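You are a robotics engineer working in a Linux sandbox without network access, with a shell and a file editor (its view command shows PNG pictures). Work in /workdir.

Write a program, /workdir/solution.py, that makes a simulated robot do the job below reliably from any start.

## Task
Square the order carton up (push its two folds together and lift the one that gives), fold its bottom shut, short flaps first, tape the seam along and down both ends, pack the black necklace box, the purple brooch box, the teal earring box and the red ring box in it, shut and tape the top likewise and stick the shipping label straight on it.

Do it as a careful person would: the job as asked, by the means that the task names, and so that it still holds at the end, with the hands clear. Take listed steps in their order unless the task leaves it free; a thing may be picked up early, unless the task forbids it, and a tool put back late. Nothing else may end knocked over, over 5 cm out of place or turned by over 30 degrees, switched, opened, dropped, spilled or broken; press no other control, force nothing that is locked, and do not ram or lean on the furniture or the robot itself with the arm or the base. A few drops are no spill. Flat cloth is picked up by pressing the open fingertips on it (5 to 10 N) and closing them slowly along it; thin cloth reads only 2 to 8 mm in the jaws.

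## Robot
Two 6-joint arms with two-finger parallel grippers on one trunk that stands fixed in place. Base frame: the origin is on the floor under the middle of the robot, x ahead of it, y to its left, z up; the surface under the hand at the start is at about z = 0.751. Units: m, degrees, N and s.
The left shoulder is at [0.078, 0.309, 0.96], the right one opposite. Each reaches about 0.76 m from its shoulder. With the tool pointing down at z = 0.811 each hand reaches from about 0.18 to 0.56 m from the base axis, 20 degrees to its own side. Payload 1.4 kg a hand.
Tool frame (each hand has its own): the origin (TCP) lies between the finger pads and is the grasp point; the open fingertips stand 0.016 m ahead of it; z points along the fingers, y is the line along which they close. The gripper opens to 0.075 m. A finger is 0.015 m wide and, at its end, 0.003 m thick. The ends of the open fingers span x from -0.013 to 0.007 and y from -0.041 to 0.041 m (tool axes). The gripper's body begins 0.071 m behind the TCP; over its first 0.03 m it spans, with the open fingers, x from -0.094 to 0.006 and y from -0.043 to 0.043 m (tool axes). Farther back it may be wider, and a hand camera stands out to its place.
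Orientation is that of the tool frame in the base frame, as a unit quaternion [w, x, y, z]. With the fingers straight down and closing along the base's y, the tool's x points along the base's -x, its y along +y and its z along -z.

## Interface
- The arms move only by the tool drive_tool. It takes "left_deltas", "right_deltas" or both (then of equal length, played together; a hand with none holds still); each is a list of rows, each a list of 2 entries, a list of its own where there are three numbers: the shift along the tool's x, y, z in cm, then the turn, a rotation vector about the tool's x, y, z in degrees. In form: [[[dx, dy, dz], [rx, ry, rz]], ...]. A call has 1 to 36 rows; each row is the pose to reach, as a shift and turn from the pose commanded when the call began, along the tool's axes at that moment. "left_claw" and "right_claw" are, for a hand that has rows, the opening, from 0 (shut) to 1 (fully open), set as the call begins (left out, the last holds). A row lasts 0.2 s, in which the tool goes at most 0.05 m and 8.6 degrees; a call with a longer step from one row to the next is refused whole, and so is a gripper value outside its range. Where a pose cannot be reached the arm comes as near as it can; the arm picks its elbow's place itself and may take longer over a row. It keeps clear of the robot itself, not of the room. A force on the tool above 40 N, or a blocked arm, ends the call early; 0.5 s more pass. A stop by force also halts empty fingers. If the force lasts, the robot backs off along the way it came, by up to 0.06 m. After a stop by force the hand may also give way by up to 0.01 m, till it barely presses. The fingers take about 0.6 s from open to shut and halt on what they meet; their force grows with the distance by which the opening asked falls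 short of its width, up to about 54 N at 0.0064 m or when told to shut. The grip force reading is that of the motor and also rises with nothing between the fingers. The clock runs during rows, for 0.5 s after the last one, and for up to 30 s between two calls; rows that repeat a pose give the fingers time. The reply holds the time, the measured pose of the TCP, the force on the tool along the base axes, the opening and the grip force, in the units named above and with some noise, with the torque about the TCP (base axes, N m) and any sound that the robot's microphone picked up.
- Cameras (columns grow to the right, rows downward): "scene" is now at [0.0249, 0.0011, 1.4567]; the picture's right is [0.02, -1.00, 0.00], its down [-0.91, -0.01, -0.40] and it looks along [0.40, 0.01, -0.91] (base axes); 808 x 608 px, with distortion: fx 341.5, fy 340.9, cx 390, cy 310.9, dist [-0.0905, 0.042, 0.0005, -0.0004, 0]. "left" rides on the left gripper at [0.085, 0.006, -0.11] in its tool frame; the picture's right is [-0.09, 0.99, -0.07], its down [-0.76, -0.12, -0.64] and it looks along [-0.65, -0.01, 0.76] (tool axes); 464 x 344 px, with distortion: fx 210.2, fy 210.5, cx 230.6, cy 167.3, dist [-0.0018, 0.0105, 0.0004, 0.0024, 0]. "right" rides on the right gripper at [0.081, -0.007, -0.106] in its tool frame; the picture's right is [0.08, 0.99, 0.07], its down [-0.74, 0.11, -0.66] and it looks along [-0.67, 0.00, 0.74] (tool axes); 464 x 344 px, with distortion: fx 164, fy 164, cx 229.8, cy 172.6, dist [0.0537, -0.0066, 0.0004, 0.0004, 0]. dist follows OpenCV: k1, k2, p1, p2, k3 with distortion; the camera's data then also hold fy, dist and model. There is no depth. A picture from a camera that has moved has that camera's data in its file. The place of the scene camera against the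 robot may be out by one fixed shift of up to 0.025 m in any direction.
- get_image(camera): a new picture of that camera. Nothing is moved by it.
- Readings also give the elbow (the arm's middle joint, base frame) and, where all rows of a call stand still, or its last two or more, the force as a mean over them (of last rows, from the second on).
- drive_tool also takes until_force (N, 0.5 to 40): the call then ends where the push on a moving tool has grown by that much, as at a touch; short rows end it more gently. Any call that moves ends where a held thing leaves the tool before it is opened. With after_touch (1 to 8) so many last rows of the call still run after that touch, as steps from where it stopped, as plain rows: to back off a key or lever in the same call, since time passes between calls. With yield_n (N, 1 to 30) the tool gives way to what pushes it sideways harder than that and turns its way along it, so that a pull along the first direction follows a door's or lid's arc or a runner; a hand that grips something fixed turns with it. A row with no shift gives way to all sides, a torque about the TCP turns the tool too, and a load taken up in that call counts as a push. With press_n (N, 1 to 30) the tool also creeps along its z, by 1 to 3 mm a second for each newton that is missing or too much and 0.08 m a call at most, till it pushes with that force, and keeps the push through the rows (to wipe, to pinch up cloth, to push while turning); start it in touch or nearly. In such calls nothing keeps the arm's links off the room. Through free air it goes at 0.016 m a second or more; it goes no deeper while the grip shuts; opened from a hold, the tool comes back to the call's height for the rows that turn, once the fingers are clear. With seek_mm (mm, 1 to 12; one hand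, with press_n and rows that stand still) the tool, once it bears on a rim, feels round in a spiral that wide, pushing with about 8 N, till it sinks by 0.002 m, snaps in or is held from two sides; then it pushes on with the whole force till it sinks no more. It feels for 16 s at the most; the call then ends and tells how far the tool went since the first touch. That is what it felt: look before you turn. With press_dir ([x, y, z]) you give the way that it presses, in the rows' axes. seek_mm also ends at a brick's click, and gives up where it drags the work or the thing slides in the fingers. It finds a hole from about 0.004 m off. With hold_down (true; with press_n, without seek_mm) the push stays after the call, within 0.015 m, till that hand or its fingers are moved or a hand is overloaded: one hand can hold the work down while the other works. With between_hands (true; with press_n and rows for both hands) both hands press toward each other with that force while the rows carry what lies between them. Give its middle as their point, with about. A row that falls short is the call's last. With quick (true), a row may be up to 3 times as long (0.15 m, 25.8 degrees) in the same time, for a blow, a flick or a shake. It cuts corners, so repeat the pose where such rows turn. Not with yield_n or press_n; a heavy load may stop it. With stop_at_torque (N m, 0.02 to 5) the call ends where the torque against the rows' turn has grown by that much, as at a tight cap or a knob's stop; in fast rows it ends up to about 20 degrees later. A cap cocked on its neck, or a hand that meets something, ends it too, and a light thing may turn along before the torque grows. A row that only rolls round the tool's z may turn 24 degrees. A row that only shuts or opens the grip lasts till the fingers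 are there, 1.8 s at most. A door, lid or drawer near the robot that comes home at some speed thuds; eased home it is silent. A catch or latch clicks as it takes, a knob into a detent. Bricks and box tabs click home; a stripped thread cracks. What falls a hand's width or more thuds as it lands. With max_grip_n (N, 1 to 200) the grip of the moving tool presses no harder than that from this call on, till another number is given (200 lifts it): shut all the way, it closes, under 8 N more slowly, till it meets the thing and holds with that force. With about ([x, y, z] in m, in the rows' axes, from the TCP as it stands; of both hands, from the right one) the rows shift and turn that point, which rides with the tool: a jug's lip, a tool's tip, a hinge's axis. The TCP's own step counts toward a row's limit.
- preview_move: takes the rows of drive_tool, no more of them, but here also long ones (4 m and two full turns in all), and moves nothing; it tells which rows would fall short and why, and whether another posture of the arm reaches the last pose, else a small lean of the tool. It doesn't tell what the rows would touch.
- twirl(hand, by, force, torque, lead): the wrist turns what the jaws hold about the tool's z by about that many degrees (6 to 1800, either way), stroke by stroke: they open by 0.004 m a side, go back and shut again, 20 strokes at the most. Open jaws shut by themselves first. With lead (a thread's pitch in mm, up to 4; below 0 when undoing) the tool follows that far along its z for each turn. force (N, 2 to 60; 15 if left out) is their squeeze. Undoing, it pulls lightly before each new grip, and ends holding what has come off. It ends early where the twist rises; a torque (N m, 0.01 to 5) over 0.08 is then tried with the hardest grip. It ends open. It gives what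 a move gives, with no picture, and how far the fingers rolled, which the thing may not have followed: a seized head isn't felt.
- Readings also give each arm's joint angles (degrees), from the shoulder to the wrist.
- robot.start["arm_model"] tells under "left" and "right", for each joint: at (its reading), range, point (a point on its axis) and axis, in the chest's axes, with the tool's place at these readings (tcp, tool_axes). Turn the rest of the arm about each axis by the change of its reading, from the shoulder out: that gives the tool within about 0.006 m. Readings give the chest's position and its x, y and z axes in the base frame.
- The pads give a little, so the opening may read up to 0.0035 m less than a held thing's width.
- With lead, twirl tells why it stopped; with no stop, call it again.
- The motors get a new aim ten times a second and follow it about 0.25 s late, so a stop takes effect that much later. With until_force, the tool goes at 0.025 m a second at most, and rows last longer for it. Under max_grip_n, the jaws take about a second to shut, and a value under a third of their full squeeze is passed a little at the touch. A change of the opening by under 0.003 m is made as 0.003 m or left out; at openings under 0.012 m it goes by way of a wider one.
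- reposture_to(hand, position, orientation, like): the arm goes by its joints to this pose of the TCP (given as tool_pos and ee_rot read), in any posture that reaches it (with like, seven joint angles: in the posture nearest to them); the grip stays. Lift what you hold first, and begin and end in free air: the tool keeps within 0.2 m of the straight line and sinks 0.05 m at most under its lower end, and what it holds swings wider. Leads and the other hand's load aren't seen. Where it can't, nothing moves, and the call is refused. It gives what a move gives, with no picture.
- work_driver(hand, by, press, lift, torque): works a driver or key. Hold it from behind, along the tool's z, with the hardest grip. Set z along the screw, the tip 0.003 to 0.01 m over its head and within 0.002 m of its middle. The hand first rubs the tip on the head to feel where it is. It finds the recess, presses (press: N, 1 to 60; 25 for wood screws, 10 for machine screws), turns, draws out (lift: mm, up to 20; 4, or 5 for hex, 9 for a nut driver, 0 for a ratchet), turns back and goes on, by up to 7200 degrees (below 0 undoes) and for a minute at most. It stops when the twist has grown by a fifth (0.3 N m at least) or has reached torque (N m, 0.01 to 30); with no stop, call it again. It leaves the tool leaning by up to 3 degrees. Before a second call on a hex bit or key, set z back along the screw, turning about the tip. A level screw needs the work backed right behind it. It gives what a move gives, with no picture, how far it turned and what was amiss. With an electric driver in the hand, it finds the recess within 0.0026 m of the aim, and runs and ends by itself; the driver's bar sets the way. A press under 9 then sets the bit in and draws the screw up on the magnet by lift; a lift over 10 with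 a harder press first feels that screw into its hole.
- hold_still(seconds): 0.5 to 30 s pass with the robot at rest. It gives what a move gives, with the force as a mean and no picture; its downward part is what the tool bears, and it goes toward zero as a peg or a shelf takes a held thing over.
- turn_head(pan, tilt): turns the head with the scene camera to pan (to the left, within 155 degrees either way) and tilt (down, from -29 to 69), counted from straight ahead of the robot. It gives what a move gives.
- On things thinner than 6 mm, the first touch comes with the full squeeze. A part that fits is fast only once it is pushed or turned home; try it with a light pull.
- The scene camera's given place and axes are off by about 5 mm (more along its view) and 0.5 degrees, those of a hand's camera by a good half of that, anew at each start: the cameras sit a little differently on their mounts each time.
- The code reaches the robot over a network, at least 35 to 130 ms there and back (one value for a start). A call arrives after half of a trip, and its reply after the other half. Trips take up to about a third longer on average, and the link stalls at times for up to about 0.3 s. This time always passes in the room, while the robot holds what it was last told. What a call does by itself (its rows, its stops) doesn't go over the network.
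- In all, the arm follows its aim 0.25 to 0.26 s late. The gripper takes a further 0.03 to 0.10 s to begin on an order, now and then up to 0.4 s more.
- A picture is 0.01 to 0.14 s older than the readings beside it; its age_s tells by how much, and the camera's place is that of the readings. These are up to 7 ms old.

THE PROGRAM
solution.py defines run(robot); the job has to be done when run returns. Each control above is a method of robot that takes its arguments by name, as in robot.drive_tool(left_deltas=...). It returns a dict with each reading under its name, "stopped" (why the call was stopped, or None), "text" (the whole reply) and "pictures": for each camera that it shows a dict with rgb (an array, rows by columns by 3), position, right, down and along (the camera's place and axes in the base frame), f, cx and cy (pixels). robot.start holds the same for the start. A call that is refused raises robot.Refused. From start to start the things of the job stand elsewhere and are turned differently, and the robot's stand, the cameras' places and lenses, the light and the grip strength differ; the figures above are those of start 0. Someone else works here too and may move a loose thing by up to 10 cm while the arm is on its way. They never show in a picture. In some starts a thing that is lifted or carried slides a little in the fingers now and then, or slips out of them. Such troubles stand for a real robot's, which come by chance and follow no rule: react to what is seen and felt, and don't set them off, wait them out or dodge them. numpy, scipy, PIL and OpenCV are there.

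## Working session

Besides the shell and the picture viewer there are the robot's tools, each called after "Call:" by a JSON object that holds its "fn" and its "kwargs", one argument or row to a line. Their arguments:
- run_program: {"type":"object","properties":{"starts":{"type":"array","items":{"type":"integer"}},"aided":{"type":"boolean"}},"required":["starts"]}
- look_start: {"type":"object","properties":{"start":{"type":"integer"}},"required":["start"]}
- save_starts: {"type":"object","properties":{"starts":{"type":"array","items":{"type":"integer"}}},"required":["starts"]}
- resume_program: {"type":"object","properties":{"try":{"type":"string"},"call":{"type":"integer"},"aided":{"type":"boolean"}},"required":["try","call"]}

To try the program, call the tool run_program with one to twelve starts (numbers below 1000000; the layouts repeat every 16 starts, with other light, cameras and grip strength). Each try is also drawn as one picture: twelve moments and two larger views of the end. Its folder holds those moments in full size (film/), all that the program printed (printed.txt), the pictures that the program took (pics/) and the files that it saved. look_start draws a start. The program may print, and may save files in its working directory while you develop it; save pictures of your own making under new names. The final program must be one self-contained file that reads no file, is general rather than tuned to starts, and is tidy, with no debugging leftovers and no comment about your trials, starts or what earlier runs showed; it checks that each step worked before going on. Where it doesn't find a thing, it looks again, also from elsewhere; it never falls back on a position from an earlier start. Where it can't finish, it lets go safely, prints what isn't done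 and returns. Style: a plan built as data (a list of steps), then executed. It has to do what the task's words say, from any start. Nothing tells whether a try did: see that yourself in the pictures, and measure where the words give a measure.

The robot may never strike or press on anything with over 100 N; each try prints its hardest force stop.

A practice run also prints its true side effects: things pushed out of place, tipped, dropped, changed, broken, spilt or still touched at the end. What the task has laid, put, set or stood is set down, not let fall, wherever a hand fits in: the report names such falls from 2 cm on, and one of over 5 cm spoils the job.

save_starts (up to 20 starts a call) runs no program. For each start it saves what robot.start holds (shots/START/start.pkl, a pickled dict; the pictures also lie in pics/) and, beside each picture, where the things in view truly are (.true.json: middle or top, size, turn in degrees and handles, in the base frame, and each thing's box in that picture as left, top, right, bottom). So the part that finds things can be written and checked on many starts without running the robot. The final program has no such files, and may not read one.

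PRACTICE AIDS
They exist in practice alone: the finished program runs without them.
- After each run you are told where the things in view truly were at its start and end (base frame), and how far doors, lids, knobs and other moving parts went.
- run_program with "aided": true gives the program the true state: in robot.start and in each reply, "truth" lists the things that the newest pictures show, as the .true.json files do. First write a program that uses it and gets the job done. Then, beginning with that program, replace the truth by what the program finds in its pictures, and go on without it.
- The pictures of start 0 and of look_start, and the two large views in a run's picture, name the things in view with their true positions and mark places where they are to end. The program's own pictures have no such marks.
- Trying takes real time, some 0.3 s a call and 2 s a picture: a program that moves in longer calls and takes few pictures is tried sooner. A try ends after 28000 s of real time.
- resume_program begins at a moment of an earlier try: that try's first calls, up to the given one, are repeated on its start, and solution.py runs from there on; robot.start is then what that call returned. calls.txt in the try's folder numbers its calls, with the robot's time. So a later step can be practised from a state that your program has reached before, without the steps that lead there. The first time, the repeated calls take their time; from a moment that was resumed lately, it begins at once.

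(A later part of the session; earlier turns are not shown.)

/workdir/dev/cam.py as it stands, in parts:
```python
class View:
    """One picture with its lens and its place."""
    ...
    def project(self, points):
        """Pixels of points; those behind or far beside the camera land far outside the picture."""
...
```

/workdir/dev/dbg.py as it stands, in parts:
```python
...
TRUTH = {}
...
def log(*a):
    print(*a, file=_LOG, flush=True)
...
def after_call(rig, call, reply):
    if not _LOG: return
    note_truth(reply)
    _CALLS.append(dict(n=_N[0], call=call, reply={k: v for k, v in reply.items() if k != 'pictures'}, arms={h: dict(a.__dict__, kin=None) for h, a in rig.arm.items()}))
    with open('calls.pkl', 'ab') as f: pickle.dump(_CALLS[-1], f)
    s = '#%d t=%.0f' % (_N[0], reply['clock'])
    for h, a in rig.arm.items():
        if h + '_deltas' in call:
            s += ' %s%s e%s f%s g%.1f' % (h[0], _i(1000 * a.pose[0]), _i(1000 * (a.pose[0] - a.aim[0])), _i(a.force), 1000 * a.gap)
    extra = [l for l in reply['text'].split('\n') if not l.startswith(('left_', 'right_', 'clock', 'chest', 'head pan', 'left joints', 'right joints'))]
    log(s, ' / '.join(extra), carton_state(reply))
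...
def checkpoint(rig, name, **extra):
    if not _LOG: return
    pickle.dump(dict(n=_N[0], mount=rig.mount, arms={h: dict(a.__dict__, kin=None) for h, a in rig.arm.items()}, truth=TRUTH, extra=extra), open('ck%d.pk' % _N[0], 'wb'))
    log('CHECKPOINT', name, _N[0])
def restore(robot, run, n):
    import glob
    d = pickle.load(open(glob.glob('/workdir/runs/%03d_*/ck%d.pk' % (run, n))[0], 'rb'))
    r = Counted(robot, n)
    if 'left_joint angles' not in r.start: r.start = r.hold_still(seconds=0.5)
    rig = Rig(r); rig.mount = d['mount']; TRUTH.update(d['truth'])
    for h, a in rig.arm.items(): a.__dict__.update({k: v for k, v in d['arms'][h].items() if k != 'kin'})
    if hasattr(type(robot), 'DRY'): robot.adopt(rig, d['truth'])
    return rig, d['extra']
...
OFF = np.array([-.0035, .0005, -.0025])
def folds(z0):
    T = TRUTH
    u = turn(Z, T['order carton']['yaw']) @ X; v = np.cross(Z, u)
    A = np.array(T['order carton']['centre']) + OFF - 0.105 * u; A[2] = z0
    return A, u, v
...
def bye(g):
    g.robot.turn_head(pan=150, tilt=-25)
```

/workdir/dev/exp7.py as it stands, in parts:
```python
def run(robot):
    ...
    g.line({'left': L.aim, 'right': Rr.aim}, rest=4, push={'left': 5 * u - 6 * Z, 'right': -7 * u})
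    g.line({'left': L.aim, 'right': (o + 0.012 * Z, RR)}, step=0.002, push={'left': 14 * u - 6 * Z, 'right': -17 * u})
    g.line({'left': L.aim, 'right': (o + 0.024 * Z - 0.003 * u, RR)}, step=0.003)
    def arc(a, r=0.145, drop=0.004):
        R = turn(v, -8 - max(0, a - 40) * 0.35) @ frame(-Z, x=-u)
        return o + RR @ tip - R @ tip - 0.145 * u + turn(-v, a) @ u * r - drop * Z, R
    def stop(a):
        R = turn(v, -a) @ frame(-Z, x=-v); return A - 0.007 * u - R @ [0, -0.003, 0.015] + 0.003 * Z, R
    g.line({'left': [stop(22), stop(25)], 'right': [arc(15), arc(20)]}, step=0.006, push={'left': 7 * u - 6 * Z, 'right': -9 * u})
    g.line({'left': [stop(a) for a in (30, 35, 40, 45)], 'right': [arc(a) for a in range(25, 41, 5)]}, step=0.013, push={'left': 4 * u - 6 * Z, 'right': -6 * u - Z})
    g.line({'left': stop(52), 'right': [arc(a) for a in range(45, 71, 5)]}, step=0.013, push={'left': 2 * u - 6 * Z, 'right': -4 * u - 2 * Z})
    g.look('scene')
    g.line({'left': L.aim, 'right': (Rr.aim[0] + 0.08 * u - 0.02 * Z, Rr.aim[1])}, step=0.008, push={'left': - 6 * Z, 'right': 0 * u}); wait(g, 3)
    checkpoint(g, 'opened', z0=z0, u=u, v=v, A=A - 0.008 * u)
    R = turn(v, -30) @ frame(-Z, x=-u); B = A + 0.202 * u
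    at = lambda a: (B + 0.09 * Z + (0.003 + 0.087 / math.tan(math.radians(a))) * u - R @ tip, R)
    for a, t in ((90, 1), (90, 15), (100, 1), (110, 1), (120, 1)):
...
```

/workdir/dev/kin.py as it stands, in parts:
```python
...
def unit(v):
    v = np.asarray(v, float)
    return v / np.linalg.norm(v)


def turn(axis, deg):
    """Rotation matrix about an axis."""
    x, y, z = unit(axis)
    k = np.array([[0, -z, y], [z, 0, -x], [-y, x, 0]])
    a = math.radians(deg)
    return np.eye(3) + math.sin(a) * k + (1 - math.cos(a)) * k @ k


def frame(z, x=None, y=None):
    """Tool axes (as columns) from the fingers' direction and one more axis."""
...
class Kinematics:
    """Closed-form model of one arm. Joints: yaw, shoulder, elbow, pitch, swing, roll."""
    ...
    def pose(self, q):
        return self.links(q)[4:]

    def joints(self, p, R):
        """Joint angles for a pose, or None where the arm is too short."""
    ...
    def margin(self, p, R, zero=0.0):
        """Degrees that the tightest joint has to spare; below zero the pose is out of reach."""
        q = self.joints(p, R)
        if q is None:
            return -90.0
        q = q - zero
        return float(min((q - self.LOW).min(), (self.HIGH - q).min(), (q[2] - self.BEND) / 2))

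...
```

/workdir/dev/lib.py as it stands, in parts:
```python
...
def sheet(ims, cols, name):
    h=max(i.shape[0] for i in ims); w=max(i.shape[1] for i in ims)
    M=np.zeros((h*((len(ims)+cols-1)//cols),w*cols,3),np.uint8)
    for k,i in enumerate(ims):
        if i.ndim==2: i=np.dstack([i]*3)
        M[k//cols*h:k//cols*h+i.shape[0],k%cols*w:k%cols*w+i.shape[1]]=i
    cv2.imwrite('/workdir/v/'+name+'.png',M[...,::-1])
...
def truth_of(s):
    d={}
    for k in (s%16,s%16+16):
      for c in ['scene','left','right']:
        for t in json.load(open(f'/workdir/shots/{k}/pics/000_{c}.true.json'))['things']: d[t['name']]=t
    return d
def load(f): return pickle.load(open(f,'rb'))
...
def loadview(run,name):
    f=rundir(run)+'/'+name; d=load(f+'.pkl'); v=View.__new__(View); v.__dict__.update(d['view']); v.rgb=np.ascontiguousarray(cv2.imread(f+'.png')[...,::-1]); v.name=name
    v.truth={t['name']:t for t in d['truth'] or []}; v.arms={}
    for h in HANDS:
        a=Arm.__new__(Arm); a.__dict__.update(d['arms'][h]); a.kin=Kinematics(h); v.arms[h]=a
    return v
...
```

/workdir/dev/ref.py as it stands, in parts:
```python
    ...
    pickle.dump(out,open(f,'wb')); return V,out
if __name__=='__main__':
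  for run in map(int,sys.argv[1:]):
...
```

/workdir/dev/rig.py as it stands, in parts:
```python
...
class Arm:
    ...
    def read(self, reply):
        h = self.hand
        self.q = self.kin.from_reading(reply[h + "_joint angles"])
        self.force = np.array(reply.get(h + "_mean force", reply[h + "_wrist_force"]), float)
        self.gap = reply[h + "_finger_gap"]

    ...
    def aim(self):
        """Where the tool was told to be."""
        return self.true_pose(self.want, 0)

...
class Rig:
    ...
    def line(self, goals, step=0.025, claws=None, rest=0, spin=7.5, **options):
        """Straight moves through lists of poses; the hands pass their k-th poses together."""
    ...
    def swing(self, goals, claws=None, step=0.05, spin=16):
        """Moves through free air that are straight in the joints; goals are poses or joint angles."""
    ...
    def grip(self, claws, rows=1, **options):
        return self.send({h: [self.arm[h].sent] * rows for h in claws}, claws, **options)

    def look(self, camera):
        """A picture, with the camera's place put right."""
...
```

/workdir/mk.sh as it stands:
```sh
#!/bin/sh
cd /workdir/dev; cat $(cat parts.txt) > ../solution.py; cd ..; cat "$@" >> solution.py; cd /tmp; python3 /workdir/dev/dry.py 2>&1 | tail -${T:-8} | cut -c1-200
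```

```bash
cd /workdir && cat >> dev/dbg.py <<'E'
def vp(arm, eye, target, low=0.8, off=22):
    best = None
    for r in range(0, 360, 10):
        d = np.array(target) - eye
        R = turn(d, r) @ frame(d, x=[0.3, 0.2, 1]) @ turn(Y, off); pose = np.array(eye) - R @ [0.083, 0, -0.108], R
        m = min(arm.margin(pose), 30) - abs(arm.kin.joints(*pose)[5]) * 0.05 if arm.margin(pose) > -80 else -99
        if pose[0][2] > low and (best is None or m > best[0]): best = m, pose
    if best[0] < 0: log('VP margin', best[0], eye)
    return best[1]
E
cat > dev/exp10.py <<'E'

def run(robot):
    g, ex = restore(robot, 7, 40); z0 = ex['z0']
    L, Rr = g.arm['left'], g.arm['right']
    c = np.array([0.552, -0.458, 0.774]) + OFF; a = turn(Z, 28) @ X; b = np.cross(Z, a)
    g.swing({'right': vp(Rr, c + 0.21 * Z + 0.03 * a, c + 0.06 * a, 0.84)})
    g.look('right')
    h = c - 0.094 * a - 0.017 * b
    R = frame(-Z, x=a)
    if Rr.margin((h, R)) < 0: R = frame(-Z, x=-a); log('cam behind')
    g.swing({'right': (h + 0.1 * Z, R)})
    g.look('right')
    g.line({'right': (h - 0.004 * Z, R)}, step=0.015); g.grip({'right': 0}, rows=3)
    g.look('right')
    g.line({'right': (h + 0.15 * Z, R)})
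    checkpoint(g, 'gun lifted', z0=z0)
    R2 = turn(Z, 62) @ R
    g.swing({'right': (np.array([0.42, -0.25, 0.93]), R2)})
    nose = np.array([0.42, -0.05, 0.93])
    for d in ([-0.02, 0.04, 0.15], [-0.12, 0.13, 0.05], [0.02, 0.2, 0.02], [0.12, 0.14, 0.04]):
        g.swing({'left': vp(L, nose + np.array(d) * 1.15, nose)})
        g.look('left')
    g.look('scene')
    bye(g)
E
./mk.sh dev/exp10.py
```

```text
    g.line({'right': (h + 0.15 * Z, R)})
    ~~~~~~^^^^^^^^^^^^^^^^^^^^^^^^^^^^^^
  File "/workdir/solution.py", line 306, in line
    paths[h] += [self.arm[h].joints(blend(at[h], to[h], (i + 1) / n)) for i in range(n)]
                 ~~~~~~~~~~~~~~~~~~^^^^^^^^^^^^^^^^^^^^^^^^^^^^^^^^^^
  File "/workdir/solution.py", line 212, in joints
    raise Trouble(f"the {self.hand} arm is too short for a move")
<run_path>.Trouble: the right arm is too short for a move
```

```bash
cd /workdir && python3 - <<'E'
s=open('dev/exp10.py').read()
s=s.replace("""    R = frame(-Z, x=a)
    if Rr.margin((h, R)) < 0: R = frame(-Z, x=-a); log('cam behind')
""","    R = frame(-Z + 0.45 * a, x=-a)\n")
open('dev/exp10.py','w').write(s)
E
./mk.sh dev/exp10.py
```

```text
                                                           ~~~^^^
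  File "/workdir/solution.py", line 702, in run
    g.swing({'left': vp(L, nose + np.array(d) * 1.15, nose)})
                     ~~^^^^^^^^^^^^^^^^^^^^^^^^^^^^^^^^^^^^
  File "/workdir/solution.py", line 679, in vp
    m = min(arm.margin(pose), 30) - abs(arm.kin.joints(*pose)[5]) * 0.05 if arm.margin(pose) > -80 else -99
                                        ~~~~~~~~~~~~~~~~~~~~~^^^
TypeError: 'NoneType' object is not subscriptable
```

```bash
cd /workdir && sed -i 's/abs(arm.kin.joints(\*pose)\[5\])/abs(arm.joints(pose)[5])/' dev/dbg.py && ./mk.sh dev/exp10.py
```

```text
    return self.play({h: path[1:] for h, path in paths.items()}, claws)
           ~~~~~~~~~^^^^^^^^^^^^^^^^^^^^^^^^^^^^^^^^^^^^^^^^^^^^^^^^^^^
  File "/workdir/solution.py", line 285, in play
    poses = {h: self.arm[h].commands(list(path) + [path[-1]] * (n - len(path)), (push or {}).get(h)) for h, path in paths.items()}
                ~~~~~~~~~~~~~~~~~~~~^^^^^^^^^^^^^^^^^^^^^^^^^^^^^^^^^^^^^^^^^^^^^^^^^^^^^^^^^^^^^^^^
  File "/workdir/solution.py", line 230, in commands
    raise Trouble(f"a joint of the {self.hand} arm would pass its end")
<run_path>.Trouble: a joint of the left arm would pass its end
```

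```bash
cd /workdir && python3 - <<'E'
s=open('dev/exp10.py').read()
i=s.index("    nose = ")
s=s[:i]+'''    RL = frame([0.35, -0.8, -0.45], x=-Z)
    g.swing({'left': (np.array([.39, .10, 0.98]), RL)})
    g.look('left'); g.look('scene')
    for yaw, t, p in ((30, 0, [0.33, -0.22, 0.93]), (62, 45, [0.45, -0.25, 0.95]), (62, 90, [0.48, -0.25, 0.97]), (95, 90, [0.56, -0.2, 0.97])):
        g.swing({'right': (np.array(p), turn(Z, yaw - 62) @ turn(Y, -t) @ R2)})
        g.look('left'); g.look('scene')
    bye(g)
'''
open('dev/exp10.py','w').write(s)
E
./mk.sh dev/exp10.py
```

```text
dry ok: 25 calls, 20 s
```

Call:
{"fn": "resume_program", "kwargs": {
  "try": "007_start3",
  "call": 40,
  "aided": true
}}

```text
start 3: the program ran to its end; ended at 54 s after 25 calls; force stops 0; side effects: order gun is still touched; picture: runs/016_start3/film.png
truly, at the start (base frame, m): order carton middle [0.466, -0.13, 0.746], turned -87.0 degrees; black necklace box middle [0.392, 0.201, 0.759], turned -120.0 degrees; order carton inside top [0.424, -0.132, 0.82], turned -87.0 degrees; purple brooch box middle [0.351, 0.082, 0.761], turned -90.0 degrees; teal earring box middle [0.457, 0.096, 0.76], turned -101.0 degrees; red ring box middle [0.498, 0.204, 0.765], turned -83.0 degrees; shipping label middle [0.595, 0.101, 0.82], turned -95.0 degrees; order carton left bottom flap middle [0.384, -0.101, 0.752], turned to 0.0 degrees (shut 90.0, open 0.0); order carton front bottom flap middle [0.382, -0.133, 0.746], turned to 0.0 degrees (shut 90.0, open 0.0); order carton left wall middle [0.465, -0.097, 0.752], turned to 2.0 degrees (shut 90.0, open 0.0); order carton back bottom flap middle [0.389, -0.278, 0.755], turned to 0.0 degrees (shut 90.0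, open 0.0); order carton back wall middle [0.473, -0.274, 0.755], turned to 178.0 degrees (shut 90.0, open 0.0); order carton left top flap middle [0.545, -0.093, 0.752], turned to 0.0 degrees (shut 90.0, open 0.0); order carton front top flap middle [0.55, -0.126, 0.746], turned to 0.0 degrees (shut 90.0, open 0.0); order carton back top flap middle [0.557, -0.271, 0.755], turned to 0.0 degrees (shut 90.0, open 0.0); label feeder middle [0.621, 0.098, 0.782], turned -95.0 degrees
truly, at the end (base frame, m): black necklace box middle [0.392, 0.201, 0.759], turned -120.0 degrees; order carton inside top [0.424, -0.132, 0.82], turned -87.0 degrees; purple brooch box middle [0.351, 0.082, 0.761], turned -90.0 degrees; teal earring box middle [0.457, 0.096, 0.76], turned -101.0 degrees; red ring box middle [0.498, 0.204, 0.765], turned -83.0 degrees; shipping label middle [0.595, 0.101, 0.82], turned -95.0 degrees; red tape gun middle [0.503, -0.12, 0.933], turned 121.0 degrees; order carton back top flap middle [0.557, -0.271, 0.755], turned to 0.0 degrees (shut 90.0, open 0.0); order carton front top flap middle [0.55, -0.126, 0.746], turned to 0.0 degrees (shut 90.0, open 0.0); order carton left top flap middle [0.545, -0.093, 0.752], turned to 0.0 degrees (shut 90.0, open 0.0); order carton back wall middle [0.473, -0.274, 0.755], turned to 178.0 degrees (shut 90.0, open 0.0); order carton left wall middle [0.465, -0.097, 0.752], turned to 2.0 degrees (shut 90.0, open 0.0); order carton back bottom flap middle [0.389, -0.278, 0.755], turned to 0.0 degrees (shut 90.0, open 0.0); order carton front bottom flap middle [0.382, -0.133, 0.746], turned to 0.0 degrees (shut 90.0, open 0.0); order carton left bottom flap middle [0.384, -0.101, 0.752], turned to 0.0 degrees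 (shut 90.0, open 0.0); label feeder middle [0.621, 0.098, 0.782], turned -95.0 degrees
truly, parts that move: order carton left bottom flap turns from 90 (shut) to 0 (open) degrees: 0 at the start, 0 to 0 on the way, 0 at the end; order carton front bottom flap turns from 90 (shut) to 0 (open) degrees: 0 at the start, 0 to 0 on the way, 0 at the end; order carton left wall turns from 90 (shut) to 0 (open) degrees: 2 at the start, 2 to 2 on the way, 2 at the end; order carton back bottom flap turns from 90 (shut) to 0 (open) degrees: 0 at the start, 0 to 0 on the way, 0 at the end; order carton back wall turns from 90 (shut) to 0 (open) degrees: 178 at the start, 178 to 178 on the way, 178 at the end; order carton left top flap turns from 90 (shut) to 0 (open) degrees: 0 at the start, 0 to 0 on the way, 0 at the end; order carton front top flap turns from 90 (shut) to 0 (open) degrees: 0 at the start, 0 to 0 on the way, 0 at the end; order carton back top flap turns from 90 (shut) to 0 (open) degrees: 0 at the start, 0 to 0 on the way, 0 at the end
```

```bash
cd /workdir && ./lg 70 200; cat > sh.py <<'E'
#!/usr/bin/env python3
# ./sh.py run cols scale name[:x0,y0,x1,y1][:r] ...   -> v/m.png
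import sys, glob, cv2, numpy as np
run, cols, sc = sys.argv[1], int(sys.argv[2]), float(sys.argv[3])
d = sorted(glob.glob('/workdir/runs/*'))[-1] if run == '-' else glob.glob('/workdir/runs/%03d_*' % int(run))[0]
ims = []
for a in sys.argv[4:]:
    p = a.split(':')
    for f in sorted(glob.glob(d + '/' + p[0] + '.png')):
        im = cv2.imread(f)
        for o in p[1:]:
            if o == 'r': im = im[::-1, ::-1]
            else: x0, y0, x1, y1 = map(int, o.split(',')); im = im[y0:y1, x0:x1]
        im = cv2.resize(im, None, fx=sc, fy=sc, interpolation=cv2.INTER_CUBIC if sc > 1 else cv2.INTER_AREA)
        cv2.putText(im, f.split('/')[-1][:-4], (3, 14), 0, 0.5, (0, 255, 255), 1); ims.append(im)
h = max(i.shape[0] for i in ims); w = max(i.shape[1] for i in ims)
M = np.zeros((h * ((len(ims) + cols - 1) // cols), w * cols, 3), np.uint8)
for k, i in enumerate(ims): M[k // cols * h:k // cols * h + i.shape[0], k % cols * w:k % cols * w + i.shape[1]] = i
cv2.imwrite('/workdir/v/m.png', M); print(M.shape)
E
chmod +x sh.py; ./sh.py - 3 1 '0*r' '0*l'
```

```text
/workdir/runs/016_start3/
#41 t=33 r[568 -462 845] e[-2 1 -2] f[-11 8 0] g75.0  gun[0.552,-0.458,0.774] y28 t0 label[0.595,0.101,0.82] y-95 t0 lw=2.0
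PIC 042r kw=178 rw=2.0
#43 t=35 r[474 -514 870] e[0 3 -1] f[7 -4 1] g75.0  
PIC 044r 
#45 t=37 r[474 -516 767] e[0 1 -1] f[3 -2 1] g75.0  
#46 t=39 r[474 -515 766] e[0 1 -2] f[-3 1 2] g21.7  gun[0.551,-0.455,0.774] y27 t1
PIC 047r 
#48 t=41 r[462 -516 903] e[-12 1 -19] f[-4 2 -8] g21.7  gun[0.537,-0.454,0.903] y28 t5
CHECKPOINT gun lifted 48
#49 t=42 r[416 -259 918] e[-4 -9 -12] f[6 0 -2] g21.7  gun[0.399,-0.161,0.918] y90 t4
#50 t=46 l[388 100 979] e[-2 0 -1] f[-1 0 -1] g75.0  
PIC 051l 
PIC 052s 
#53 t=47 r[319 -231 918] e[-11 -11 -12] f[7 0 -2] g21.7  gun[0.356,-0.14,0.914] y57 t6
PIC 054l gun[0.355,-0.14,0.914] y57 t6
PIC 055s gun[0.355,-0.14,0.913] y57 t6
#56 t=49 r[435 -259 926] e[-15 -9 -24] f[7 2 -2] g21.7  gun[0.422,-0.163,0.913] y88 t41
PIC 057l 
PIC 058s gun[0.421,-0.163,0.913] y88 t41
#59 t=50 r[475 -255 931] e[-5 -5 -39] f[1 1 2] g21.7  gun[0.473,-0.159,0.913] y88 t83
PIC 060l gun[0.473,-0.159,0.914] y88 t83
PIC 061s gun[0.473,-0.159,0.915] y88 t83
#62 t=51 r[557 -200 945] e[-3 0 -25] f[-5 1 -1] g21.7  gun[0.504,-0.12,0.934] y121 t87
PIC 063l gun[0.503,-0.12,0.934] y121 t87
PIC 064s 
(1032, 1392, 3)
```

View /workdir/v/m.png

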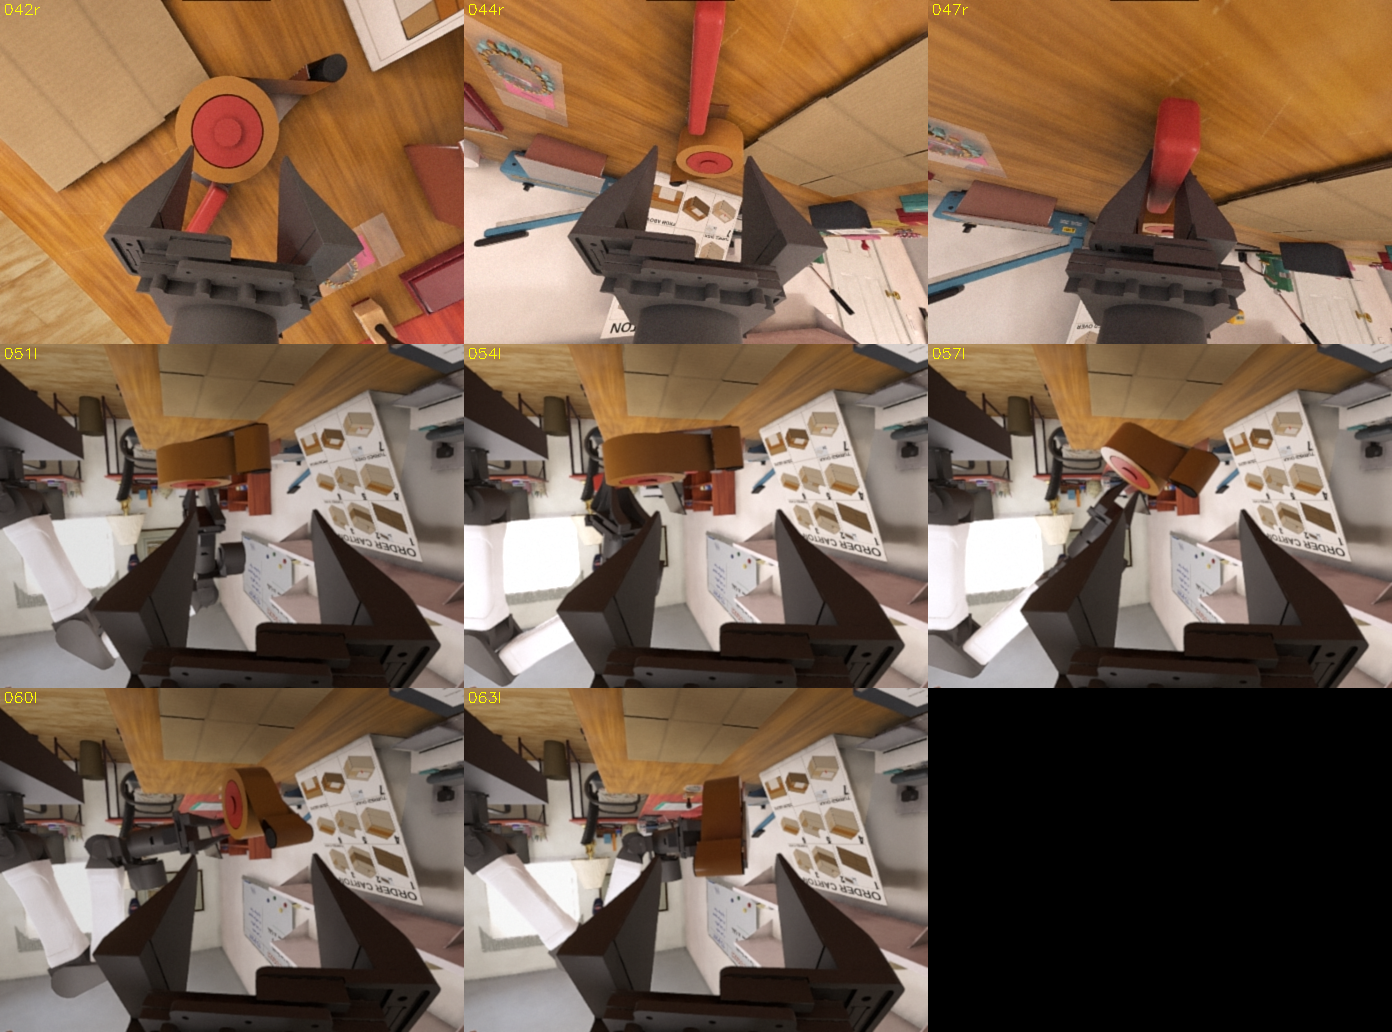

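```bash
cd /workdir && ./sh.py - 3 3 042r:215,30,365,170 063l:150,60,300,200 060l:180,60,330,200 057l:150,50,300,190 054l:130,50,280,190 051l:140,50,290,190; cp v/m.png v/m1.png; ./sh.py - 2 2 052s:270,150,570,400 061s:270,150,570,400
```

```text
(840, 1350, 3)
(500, 1200, 3)
```

View /workdir/v/m1.png

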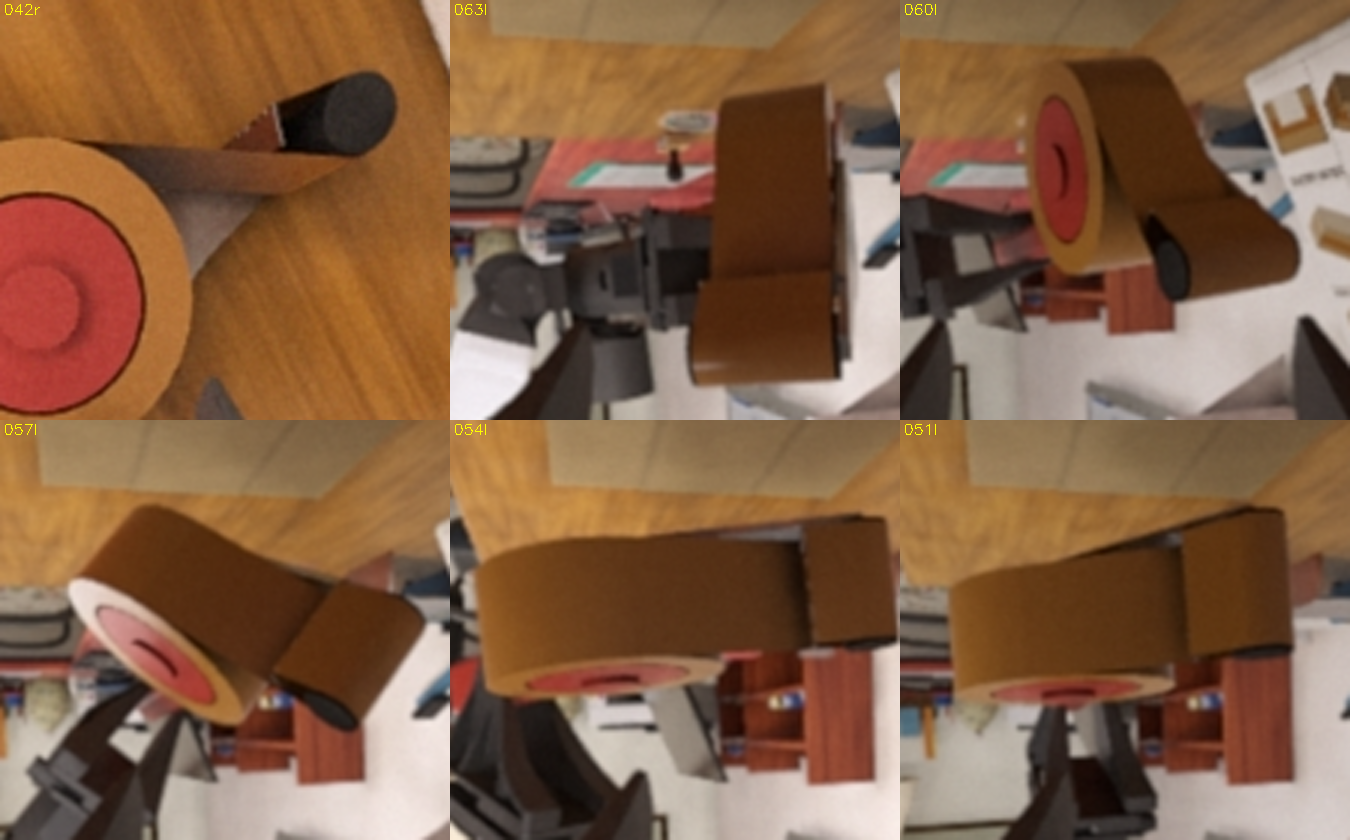

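View /workdir/v/m.png

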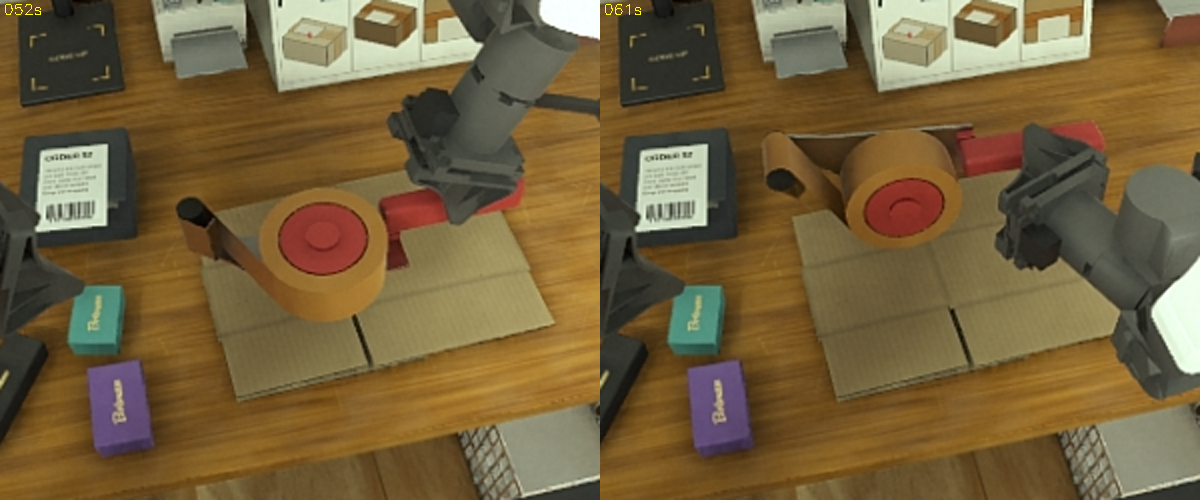

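```bash
cd /workdir && cat > /tmp/g.py <<'E'
import sys; sys.path.insert(0,'dev')
from lib import *
def ortho(v, o, e1, e2, r1, r2, res=0.0003):
    A,B=np.meshgrid(np.arange(r1[0],r1[1],res), np.arange(r2[1],r2[0],-res))
    px=v.project(o+A[...,None]*e1+B[...,None]*e2).astype(np.float32)
    im=cv2.remap(v.rgb,px,None,cv2.INTER_CUBIC)
    im=(255*(im/255.)**0.7).astype(np.uint8)
    for a in np.arange(math.ceil(r1[0]*100),r1[1]*100):
        for b in np.arange(math.ceil(r2[0]*100),r2[1]*100):
            p=(int((a/100-r1[0])/res),int((r2[1]-b/100)/res)); cv2.circle(im,p,2 if a%5==0 and b%5==0 else 1,(0,255,0) if a%5==0 or b%5==0 else (0,160,255),-1)
            if a%5==0 and b%5==0: cv2.putText(im,'%d,%d'%(a,b),p,0,0.4,(255,255,255))
    return im
if __name__=='__main__':
    c = np.array([0.552, -0.458, 0.774]) + OFF; a = turn(Z, 28) @ X; b = np.cross(Z, a)
    v=loadview(16,'042r')
    ims=[ortho(v,c+z*Z,a,b,(-.16,.17),(-.07,.07)) for z in (0.025,-0.027)]
    v=loadview(16,'052s'); t=v.truth['red tape gun']; print(t)
    c=np.array(t['centre'])+OFF; a=turn(Z,t['yaw'])@turn(Y,4)@X; b=np.cross(Z,a)
    ims.append(ortho(v,c+0.015*Z,a,b,(-.16,.17),(-.07,.07)))
    sheet(ims,1,'m')
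E
python3 /tmp/g.py; sed -n '/^def ortho/,/^    return im/p' /tmp/g.py >> dev/lib.py
```

```text
{'name': 'red tape gun', 'centre': [0.399, -0.161, 0.918], 'size': [0.307, 0.125, 0.058], 'yaw': 90.0, 'tilt': 4, 'foot_top_z': [0.876, 0.959], 'handles': [[0.416, -0.254, 0.924]]}
```

View /workdir/v/m.png

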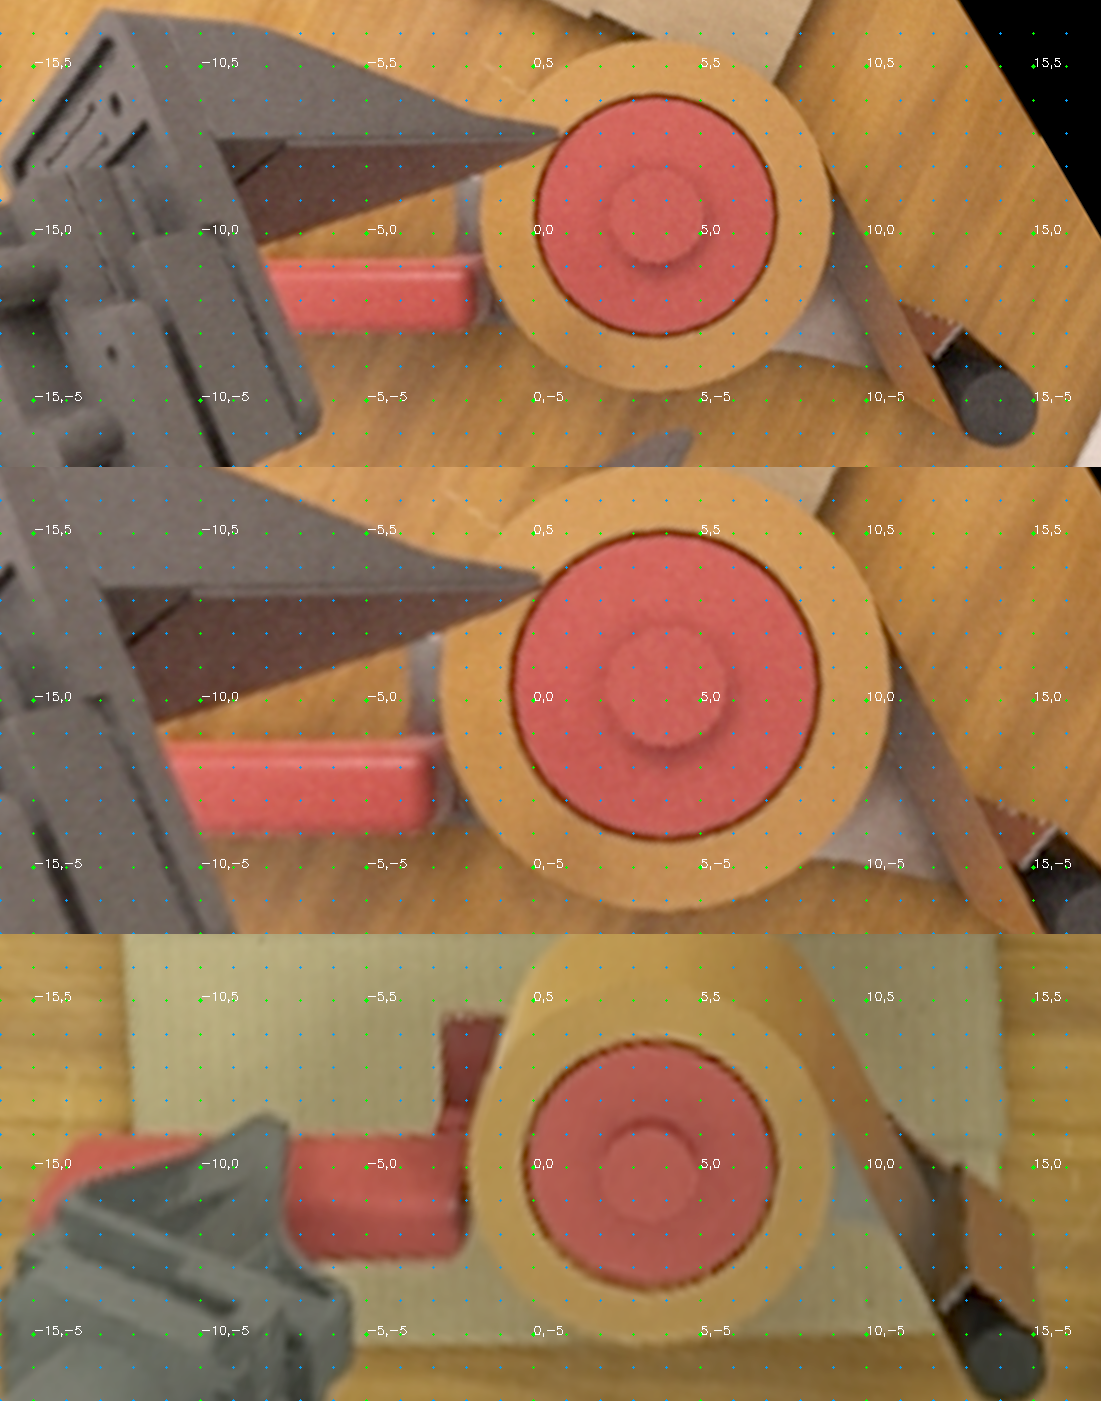

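```bash
cd /workdir
cat > /tmp/l.py <<'E'
import sys; sys.path.insert(0,'dev')
from lib import *
ims=[]
res=0.0032
for s in range(16):
    st=load(f'shots/{s}/start.pkl'); T=truth_of(s); v=View(st['pictures']['scene'])
    z=json.load(open(f'shots/{s}/pics/000_scene.true.json'))['things']; z=min(t['foot_top_z'][0] for t in z if 'box' in t['name'] and 'foot_top_z' in t)
    ys,xs=np.meshgrid(np.arange(0.4,-0.7,-res),np.arange(0.85,0.1,-res))
    im=cv2.remap(v.rgb,v.project(np.dstack([xs,ys,xs*0+z])).astype(np.float32),None,cv2.INTER_AREA)
    P=lambda p:(int((0.4-p[1])/res),int((0.85-p[0])/res))
    for n,t in T.items():
        if 'size' in t and 'centre' in t:
            u=turn(Z,t['yaw'])@X; w=np.cross(Z,u); c=np.array(t['centre']); sx,sy=t['size'][:2]
            if n=='order carton': c=c+0.0725*u; sx,sy=.355,.24
            cv2.polylines(im,[np.array([P(c+i*sx/2*u+j*sy/2*w) for i,j in((1,1),(1,-1),(-1,-1),(-1,1))])],True,(0,255,0),1)
    for x in np.arange(.2,.81,.1):
        for y in np.arange(-.6,.31,.1): cv2.circle(im,P((x,y)),2 if abs(y)<.01 or abs(x-.5)<.01 else 1,(255,255,255),-1)
    cv2.putText(im,str(s),(3,14),0,0.5,(255,255,0),2); ims.append(im)
sheet(ims,4,'m')
E
python3 /tmp/l.py
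```

```text
(no output)
```

View /workdir/v/m.png

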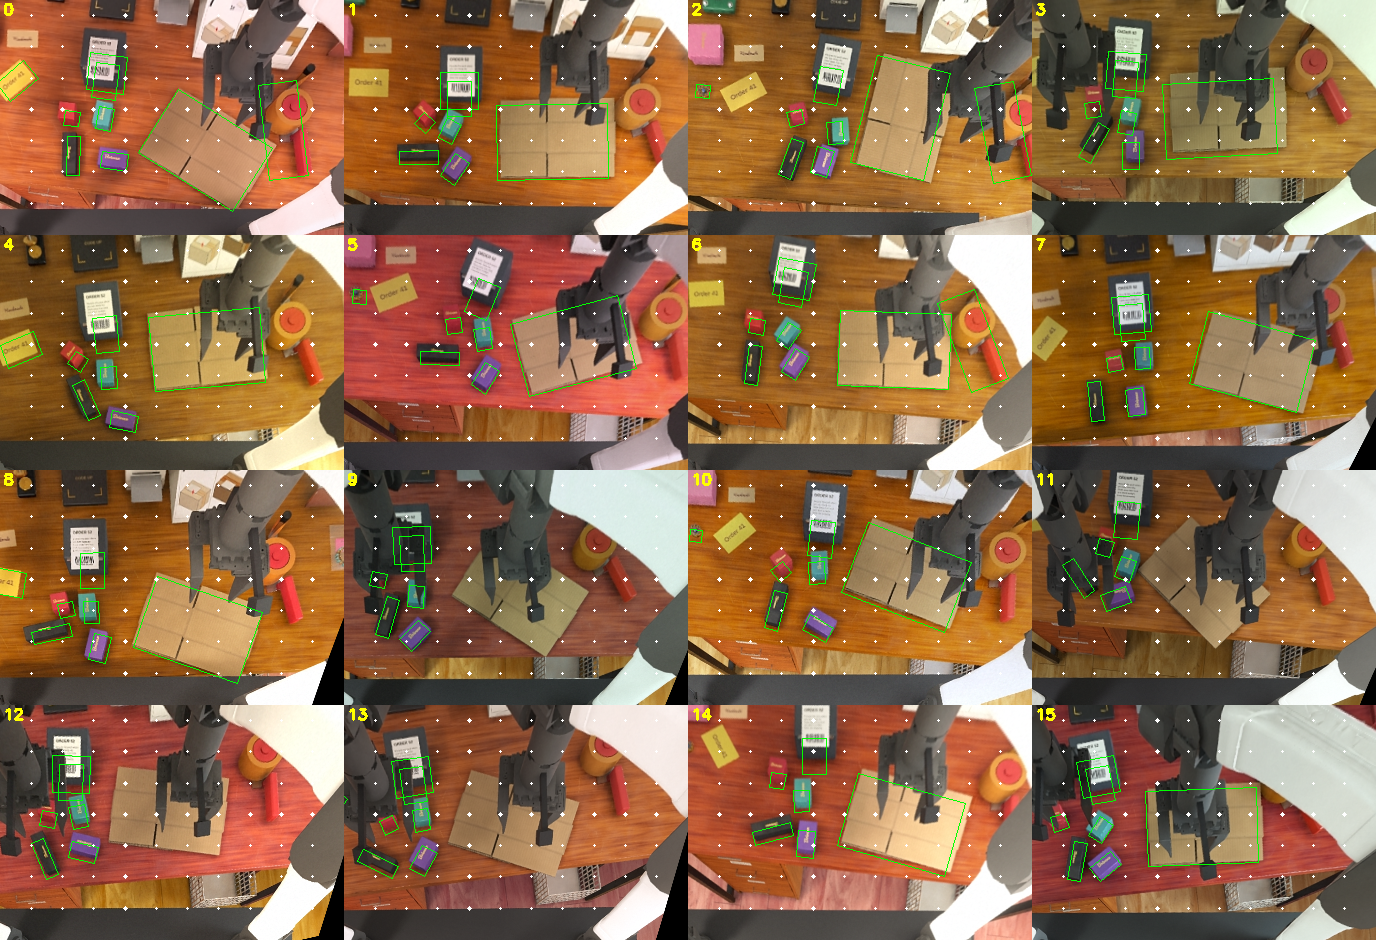

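```bash
cd /workdir && cat >> dev/dbg.py <<'E'
def piv(n): return np.array(TRUTH['order carton ' + n]['pivot']) + OFF
def axis(n): return unit(TRUTH['order carton ' + n]['axis'])
E
python3 - <<'E'
s=open('/workdir/dev/exp7.py').read()
i=s.index("    g.line({'left': [stop(22)")
s=s[:i]+'''    g.line({'left': [stop(20), stop(21)], 'right': [arc(15), arc(20)]}, step=0.006, push={'left': 7 * u - 6 * Z, 'right': -9 * u})
    g.line({'left': [stop(a) for a in (23, 25, 27, 29)], 'right': [arc(a, drop=0.008) for a in range(25, 41, 5)]}, step=0.013, push={'left': 3 * u - 4 * Z, 'right': -4 * u - Z})
    g.line({'left': [stop(a) for a in np.linspace(30, 40, 10)], 'right': [arc(a, drop=0.012) for a in range(45, 91, 5)]}, step=0.013, push={'left': 1 * u - 3 * Z, 'right': -2 * u - 1 * Z})
    g.line({'left': L.aim, 'right': [arc(a, drop=0.012) for a in range(90, 24, -5)]}, step=0.008, push={'left': 0 * Z, 'right': 0 * u})
    g.line({'left': [(L.aim[0] - 0.02 * u + 0.01 * Z, L.aim[1]), (L.aim[0] - 0.05 * u + 0.12 * Z, L.aim[1])], 'right': (Rr.aim[0] + 0.05 * u + 0.1 * Z, Rr.aim[1])})
    g.swing({'right': np.array([-30., 0, 100, 60, 0, 0])})
    g.look('scene'); checkpoint(g, 'opened', z0=z0)
    A, u, v = folds(z0)
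    P = piv('back bottom flap') - 0.055 * v - 0.0 * u
    zt = unit(v + 0.8 * u); R = frame(zt, x=-u)
    log(L.margin((P, R)), L.margin((P - 0.06 * zt, R)))
    g.swing({'left': [(P - 0.07 * zt + 0.1 * Z, R), (P - 0.06 * zt, R)]}, claws={'left': 0.45})
    g.look('left')
    g.line({'left': (P, R)}, step=0.012); g.grip({'left': 0})
    g.look('scene')
    u2 = turn(Z, -20) @ X; M = np.column_stack([u2, -Z, np.cross(u2, -Z)]) @ np.array([u, v, Z])
    P2 = np.array([0.42, -0.1, z0 + 0.2225])
    g.line({'left': [(P + 0.12 * Z, R), (P2 + 0.06 * Z, M @ R)]})
    g.look('scene')
    g.line({'left': (P2, M @ R)}, step=0.01)
    g.look('scene'); checkpoint(g, 'standing', z0=z0)
    bye(g)
'''
open('/workdir/dev/exp11.py','w').write(s)
E
./mk.sh dev/exp11.py; python3 -c "
import sys; sys.path.insert(0,'dev')
from lib import *
k=Kinematics('left'); u=-Y; v=X
for a in (0.5,0.8,1.2):
  zt=unit(v+a*u); R=frame(zt,x=-u)
  for z in (0.83,0.85,0.89):
    P=np.array([0.365,-0.235,z]); print(a,z,k.joints(P,R),k.joints(P-0.06*zt,R))
"
```

```text
20.293879707725836 12.250381795121939
dry ok: 25 calls, 41 s
0.5 0.83 [-74.721  77.075  75.23  -62.306  48.156  90.   ] [-80.061  71.752  89.48  -71.231  53.495  90.   ]
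0.5 0.85 [-74.721  73.449  77.556 -61.005  48.156  90.   ] [-80.061  68.026  91.601 -69.627  53.495  90.   ]
0.5 0.89 [-74.721  66.635  80.96  -57.596  48.156  90.   ] [-80.061  60.888  94.753 -65.64   53.495  90.   ]
0.8 0.83 [-72.4    72.741  86.7   -69.441  33.74   90.   ] [-76.747  67.548 102.432 -79.98   38.087  90.   ]
0.8 0.85 [-72.4    69.046  88.848 -67.894  33.74   90.   ] [-76.747  63.604 104.497 -78.102  38.087  90.   ]
0.8 0.89 [-72.4    61.993  92.031 -64.024  33.74   90.   ] [-76.747  55.924 107.598 -73.522  38.087  90.   ]
1.2 0.83 [-69.276  70.063  94.42  -74.483  19.082  90.   ] [-72.023  65.222 111.097 -86.319  21.829  90.   ]
1.2 0.85 [-69.276  66.269  96.507 -72.776  19.082  90.   ] [-72.023  61.06  113.184 -84.244  21.829  90.   ]
1.2 0.89 [-69.276  58.954  99.62  -68.574  19.082  90.   ] [-72.023  52.856 116.34  -79.196  21.829  90.   ]
```

```bash
cd /workdir && sed -i "s/- 0.055 \* v - 0.0 \* u/- 0.055 * v - 0.03 * u/; s/unit(v + 0.8 \* u)/unit(v + 1.0 * u)/" dev/exp11.py && ./mk.sh dev/exp11.py
```

```text
12.479269566745245 0.2900224877258495
dry ok: 25 calls, 41 s
```

Call:
{"fn": "resume_program", "kwargs": {
  "try": "007_start3",
  "call": 40,
  "aided": true
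}}

```text
start 3: the program crashed; ended at 60 s after 15 calls; force stops 0; side effects: none; picture: runs/017_start3/film.png
truly, at the start (base frame, m): order carton middle [0.466, -0.13, 0.746], turned -87.0 degrees; black necklace box middle [0.392, 0.201, 0.759], turned -120.0 degrees; order carton inside top [0.424, -0.132, 0.82], turned -87.0 degrees; purple brooch box middle [0.351, 0.082, 0.761], turned -90.0 degrees; teal earring box middle [0.457, 0.096, 0.76], turned -101.0 degrees; red ring box middle [0.498, 0.204, 0.765], turned -83.0 degrees; shipping label middle [0.595, 0.101, 0.82], turned -95.0 degrees; order carton left bottom flap middle [0.384, -0.101, 0.752], turned to 0.0 degrees (shut 90.0, open 0.0); order carton front bottom flap middle [0.382, -0.133, 0.746], turned to 0.0 degrees (shut 90.0, open 0.0); order carton left wall middle [0.465, -0.097, 0.752], turned to 2.0 degrees (shut 90.0, open 0.0); order carton back bottom flap middle [0.389, -0.278, 0.755], turned to 0.0 degrees (shut 90.0, open 0.0); order carton back wall middle [0.473, -0.274, 0.755], turned to 178.0 degrees (shut 90.0, open 0.0); order carton left top flap middle [0.545, -0.093, 0.752], turned to 0.0 degrees (shut 90.0, open 0.0); order carton front top flap middle [0.55, -0.126, 0.746], turned to 0.0 degrees (shut 90.0, open 0.0); order carton back top flap middle [0.557, -0.271, 0.755], turned to 0.0 degrees (shut 90.0, open 0.0); label feeder middle [0.621, 0.098, 0.782], turned -95.0 degrees
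truly, at the end (base frame, m): order carton middle [0.465, -0.115, 0.746], turned -87.0 degrees; black necklace box middle [0.392, 0.201, 0.759], turned -120.0 degrees; order carton inside top [0.423, -0.118, 0.82], turned -87.0 degrees; purple brooch box middle [0.351, 0.082, 0.761], turned -90.0 degrees; teal earring box middle [0.457, 0.096, 0.76], turned -101.0 degrees; red ring box middle [0.498, 0.204, 0.765], turned -83.0 degrees; shipping label middle [0.592, 0.126, 0.82], turned -123.0 degrees; order carton left wall middle [0.463, -0.07, 0.79], turned to 33.4 degrees (shut 90.0, open 0.0); order carton left bottom flap middle [0.382, -0.074, 0.79], turned to 0.0 degrees (shut 90.0, open 0.0); order carton left top flap middle [0.543, -0.066, 0.79], turned to 0.0 degrees (shut 90.0, open 0.0); label feeder middle [0.621, 0.098, 0.782], turned -95.0 degrees; order carton front bottom flap middle [0.381, -0.12, 0.747], turned to 0.4 degrees (shut 90.0, open 0.0); order carton right bottom flap middle [0.392, -0.286, 0.787], turned to -0.0 degrees (shut 90.0, open 0.0); order carton back wall middle [0.471, -0.236, 0.83], turned to 146.6 degrees (shut 90.0, open 0.0); order carton back bottom flap middle [0.386, -0.24, 0.83], turned to 0.0 degrees (shut 90.0, open 0.0); order carton back top flap middle [0.555, -0.232, 0.83], turned to 0.0 degrees (shut 90.0, open 0.0)
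truly, parts that move: order carton left bottom flap turns from 90 (shut) to 0 (open) degrees: 0 at the start, 0 to 0 on the way, 0 at the end; order carton front bottom flap turns from 90 (shut) to 0 (open) degrees: 0 at the start, 0 to 0.4 on the way, 0.4 at the end; order carton left wall turns from 90 (shut) to 0 (open) degrees: 2 at the start, 2 to 92.1 on the way, 33.4 at the end; order carton back bottom flap turns from 90 (shut) to 0 (open) degrees: 0 at the start, 0 to 0 on the way, 0 at the end; order carton back wall turns from 90 (shut) to 0 (open) degrees: 178 at the start, 88 to 178 on the way, 146.6 at the end; order carton left top flap turns from 90 (shut) to 0 (open) degrees: 0 at the start, 0 to 0 on the way, 0 at the end; order carton front top flap turns from 90 (shut) to 0 (open) degrees: 0 at the start, 0 to 0.1 on the way, 0.1 at the end; order carton back top flap turns from 90 (shut) to 0 (open) degrees: 0 at the start, 0 to 0 on the way, 0 at the end
Traceback (most recent call last):
  File "solution.py", line 718, in run
    g.swing({'left': [(P - 0.07 * zt + 0.1 * Z, R), (P - 0.06 * zt, R)]}, claws={'left': 0.45})
    ~~~~~~~^^^^^^^^^^^^^^^^^^^^^^^^^^^^^^^^^^^^^^^^^^^^^^^^^^^^^^^^^^^^^^^^^^^^^^^^^^^^^^^^^^^^
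  File "solution.py", line 323, in swing
    return self.play({h: path[1:] for h, path in paths.items()}, claws)
           ~~~~~~~~~^^^^^^^^^^^^^^^^^^^^^^^^^^^^^^^^^^^^^^^^^^^^^^^^^^^
  File "solution.py", line 285, in play
    poses = {h: self.arm[h].commands(list(path) + [path[-1]] * (n - len(path)), (push or {}).get(h)) for h, path in paths.items()}
                ~~~~~~~~~~~~~~~~~~~~^^^^^^^^^^^^^^^^^^^^^^^^^^^^^^^^^^^^^^^^^^^^^^^^^^^^^^^^^^^^^^^^
  File "solution.py", line 230, in commands
    raise Trouble(f"a joint of the {self.hand} arm would pass its end")
<run_path>.Trouble: a joint of the left arm would pass its end
```

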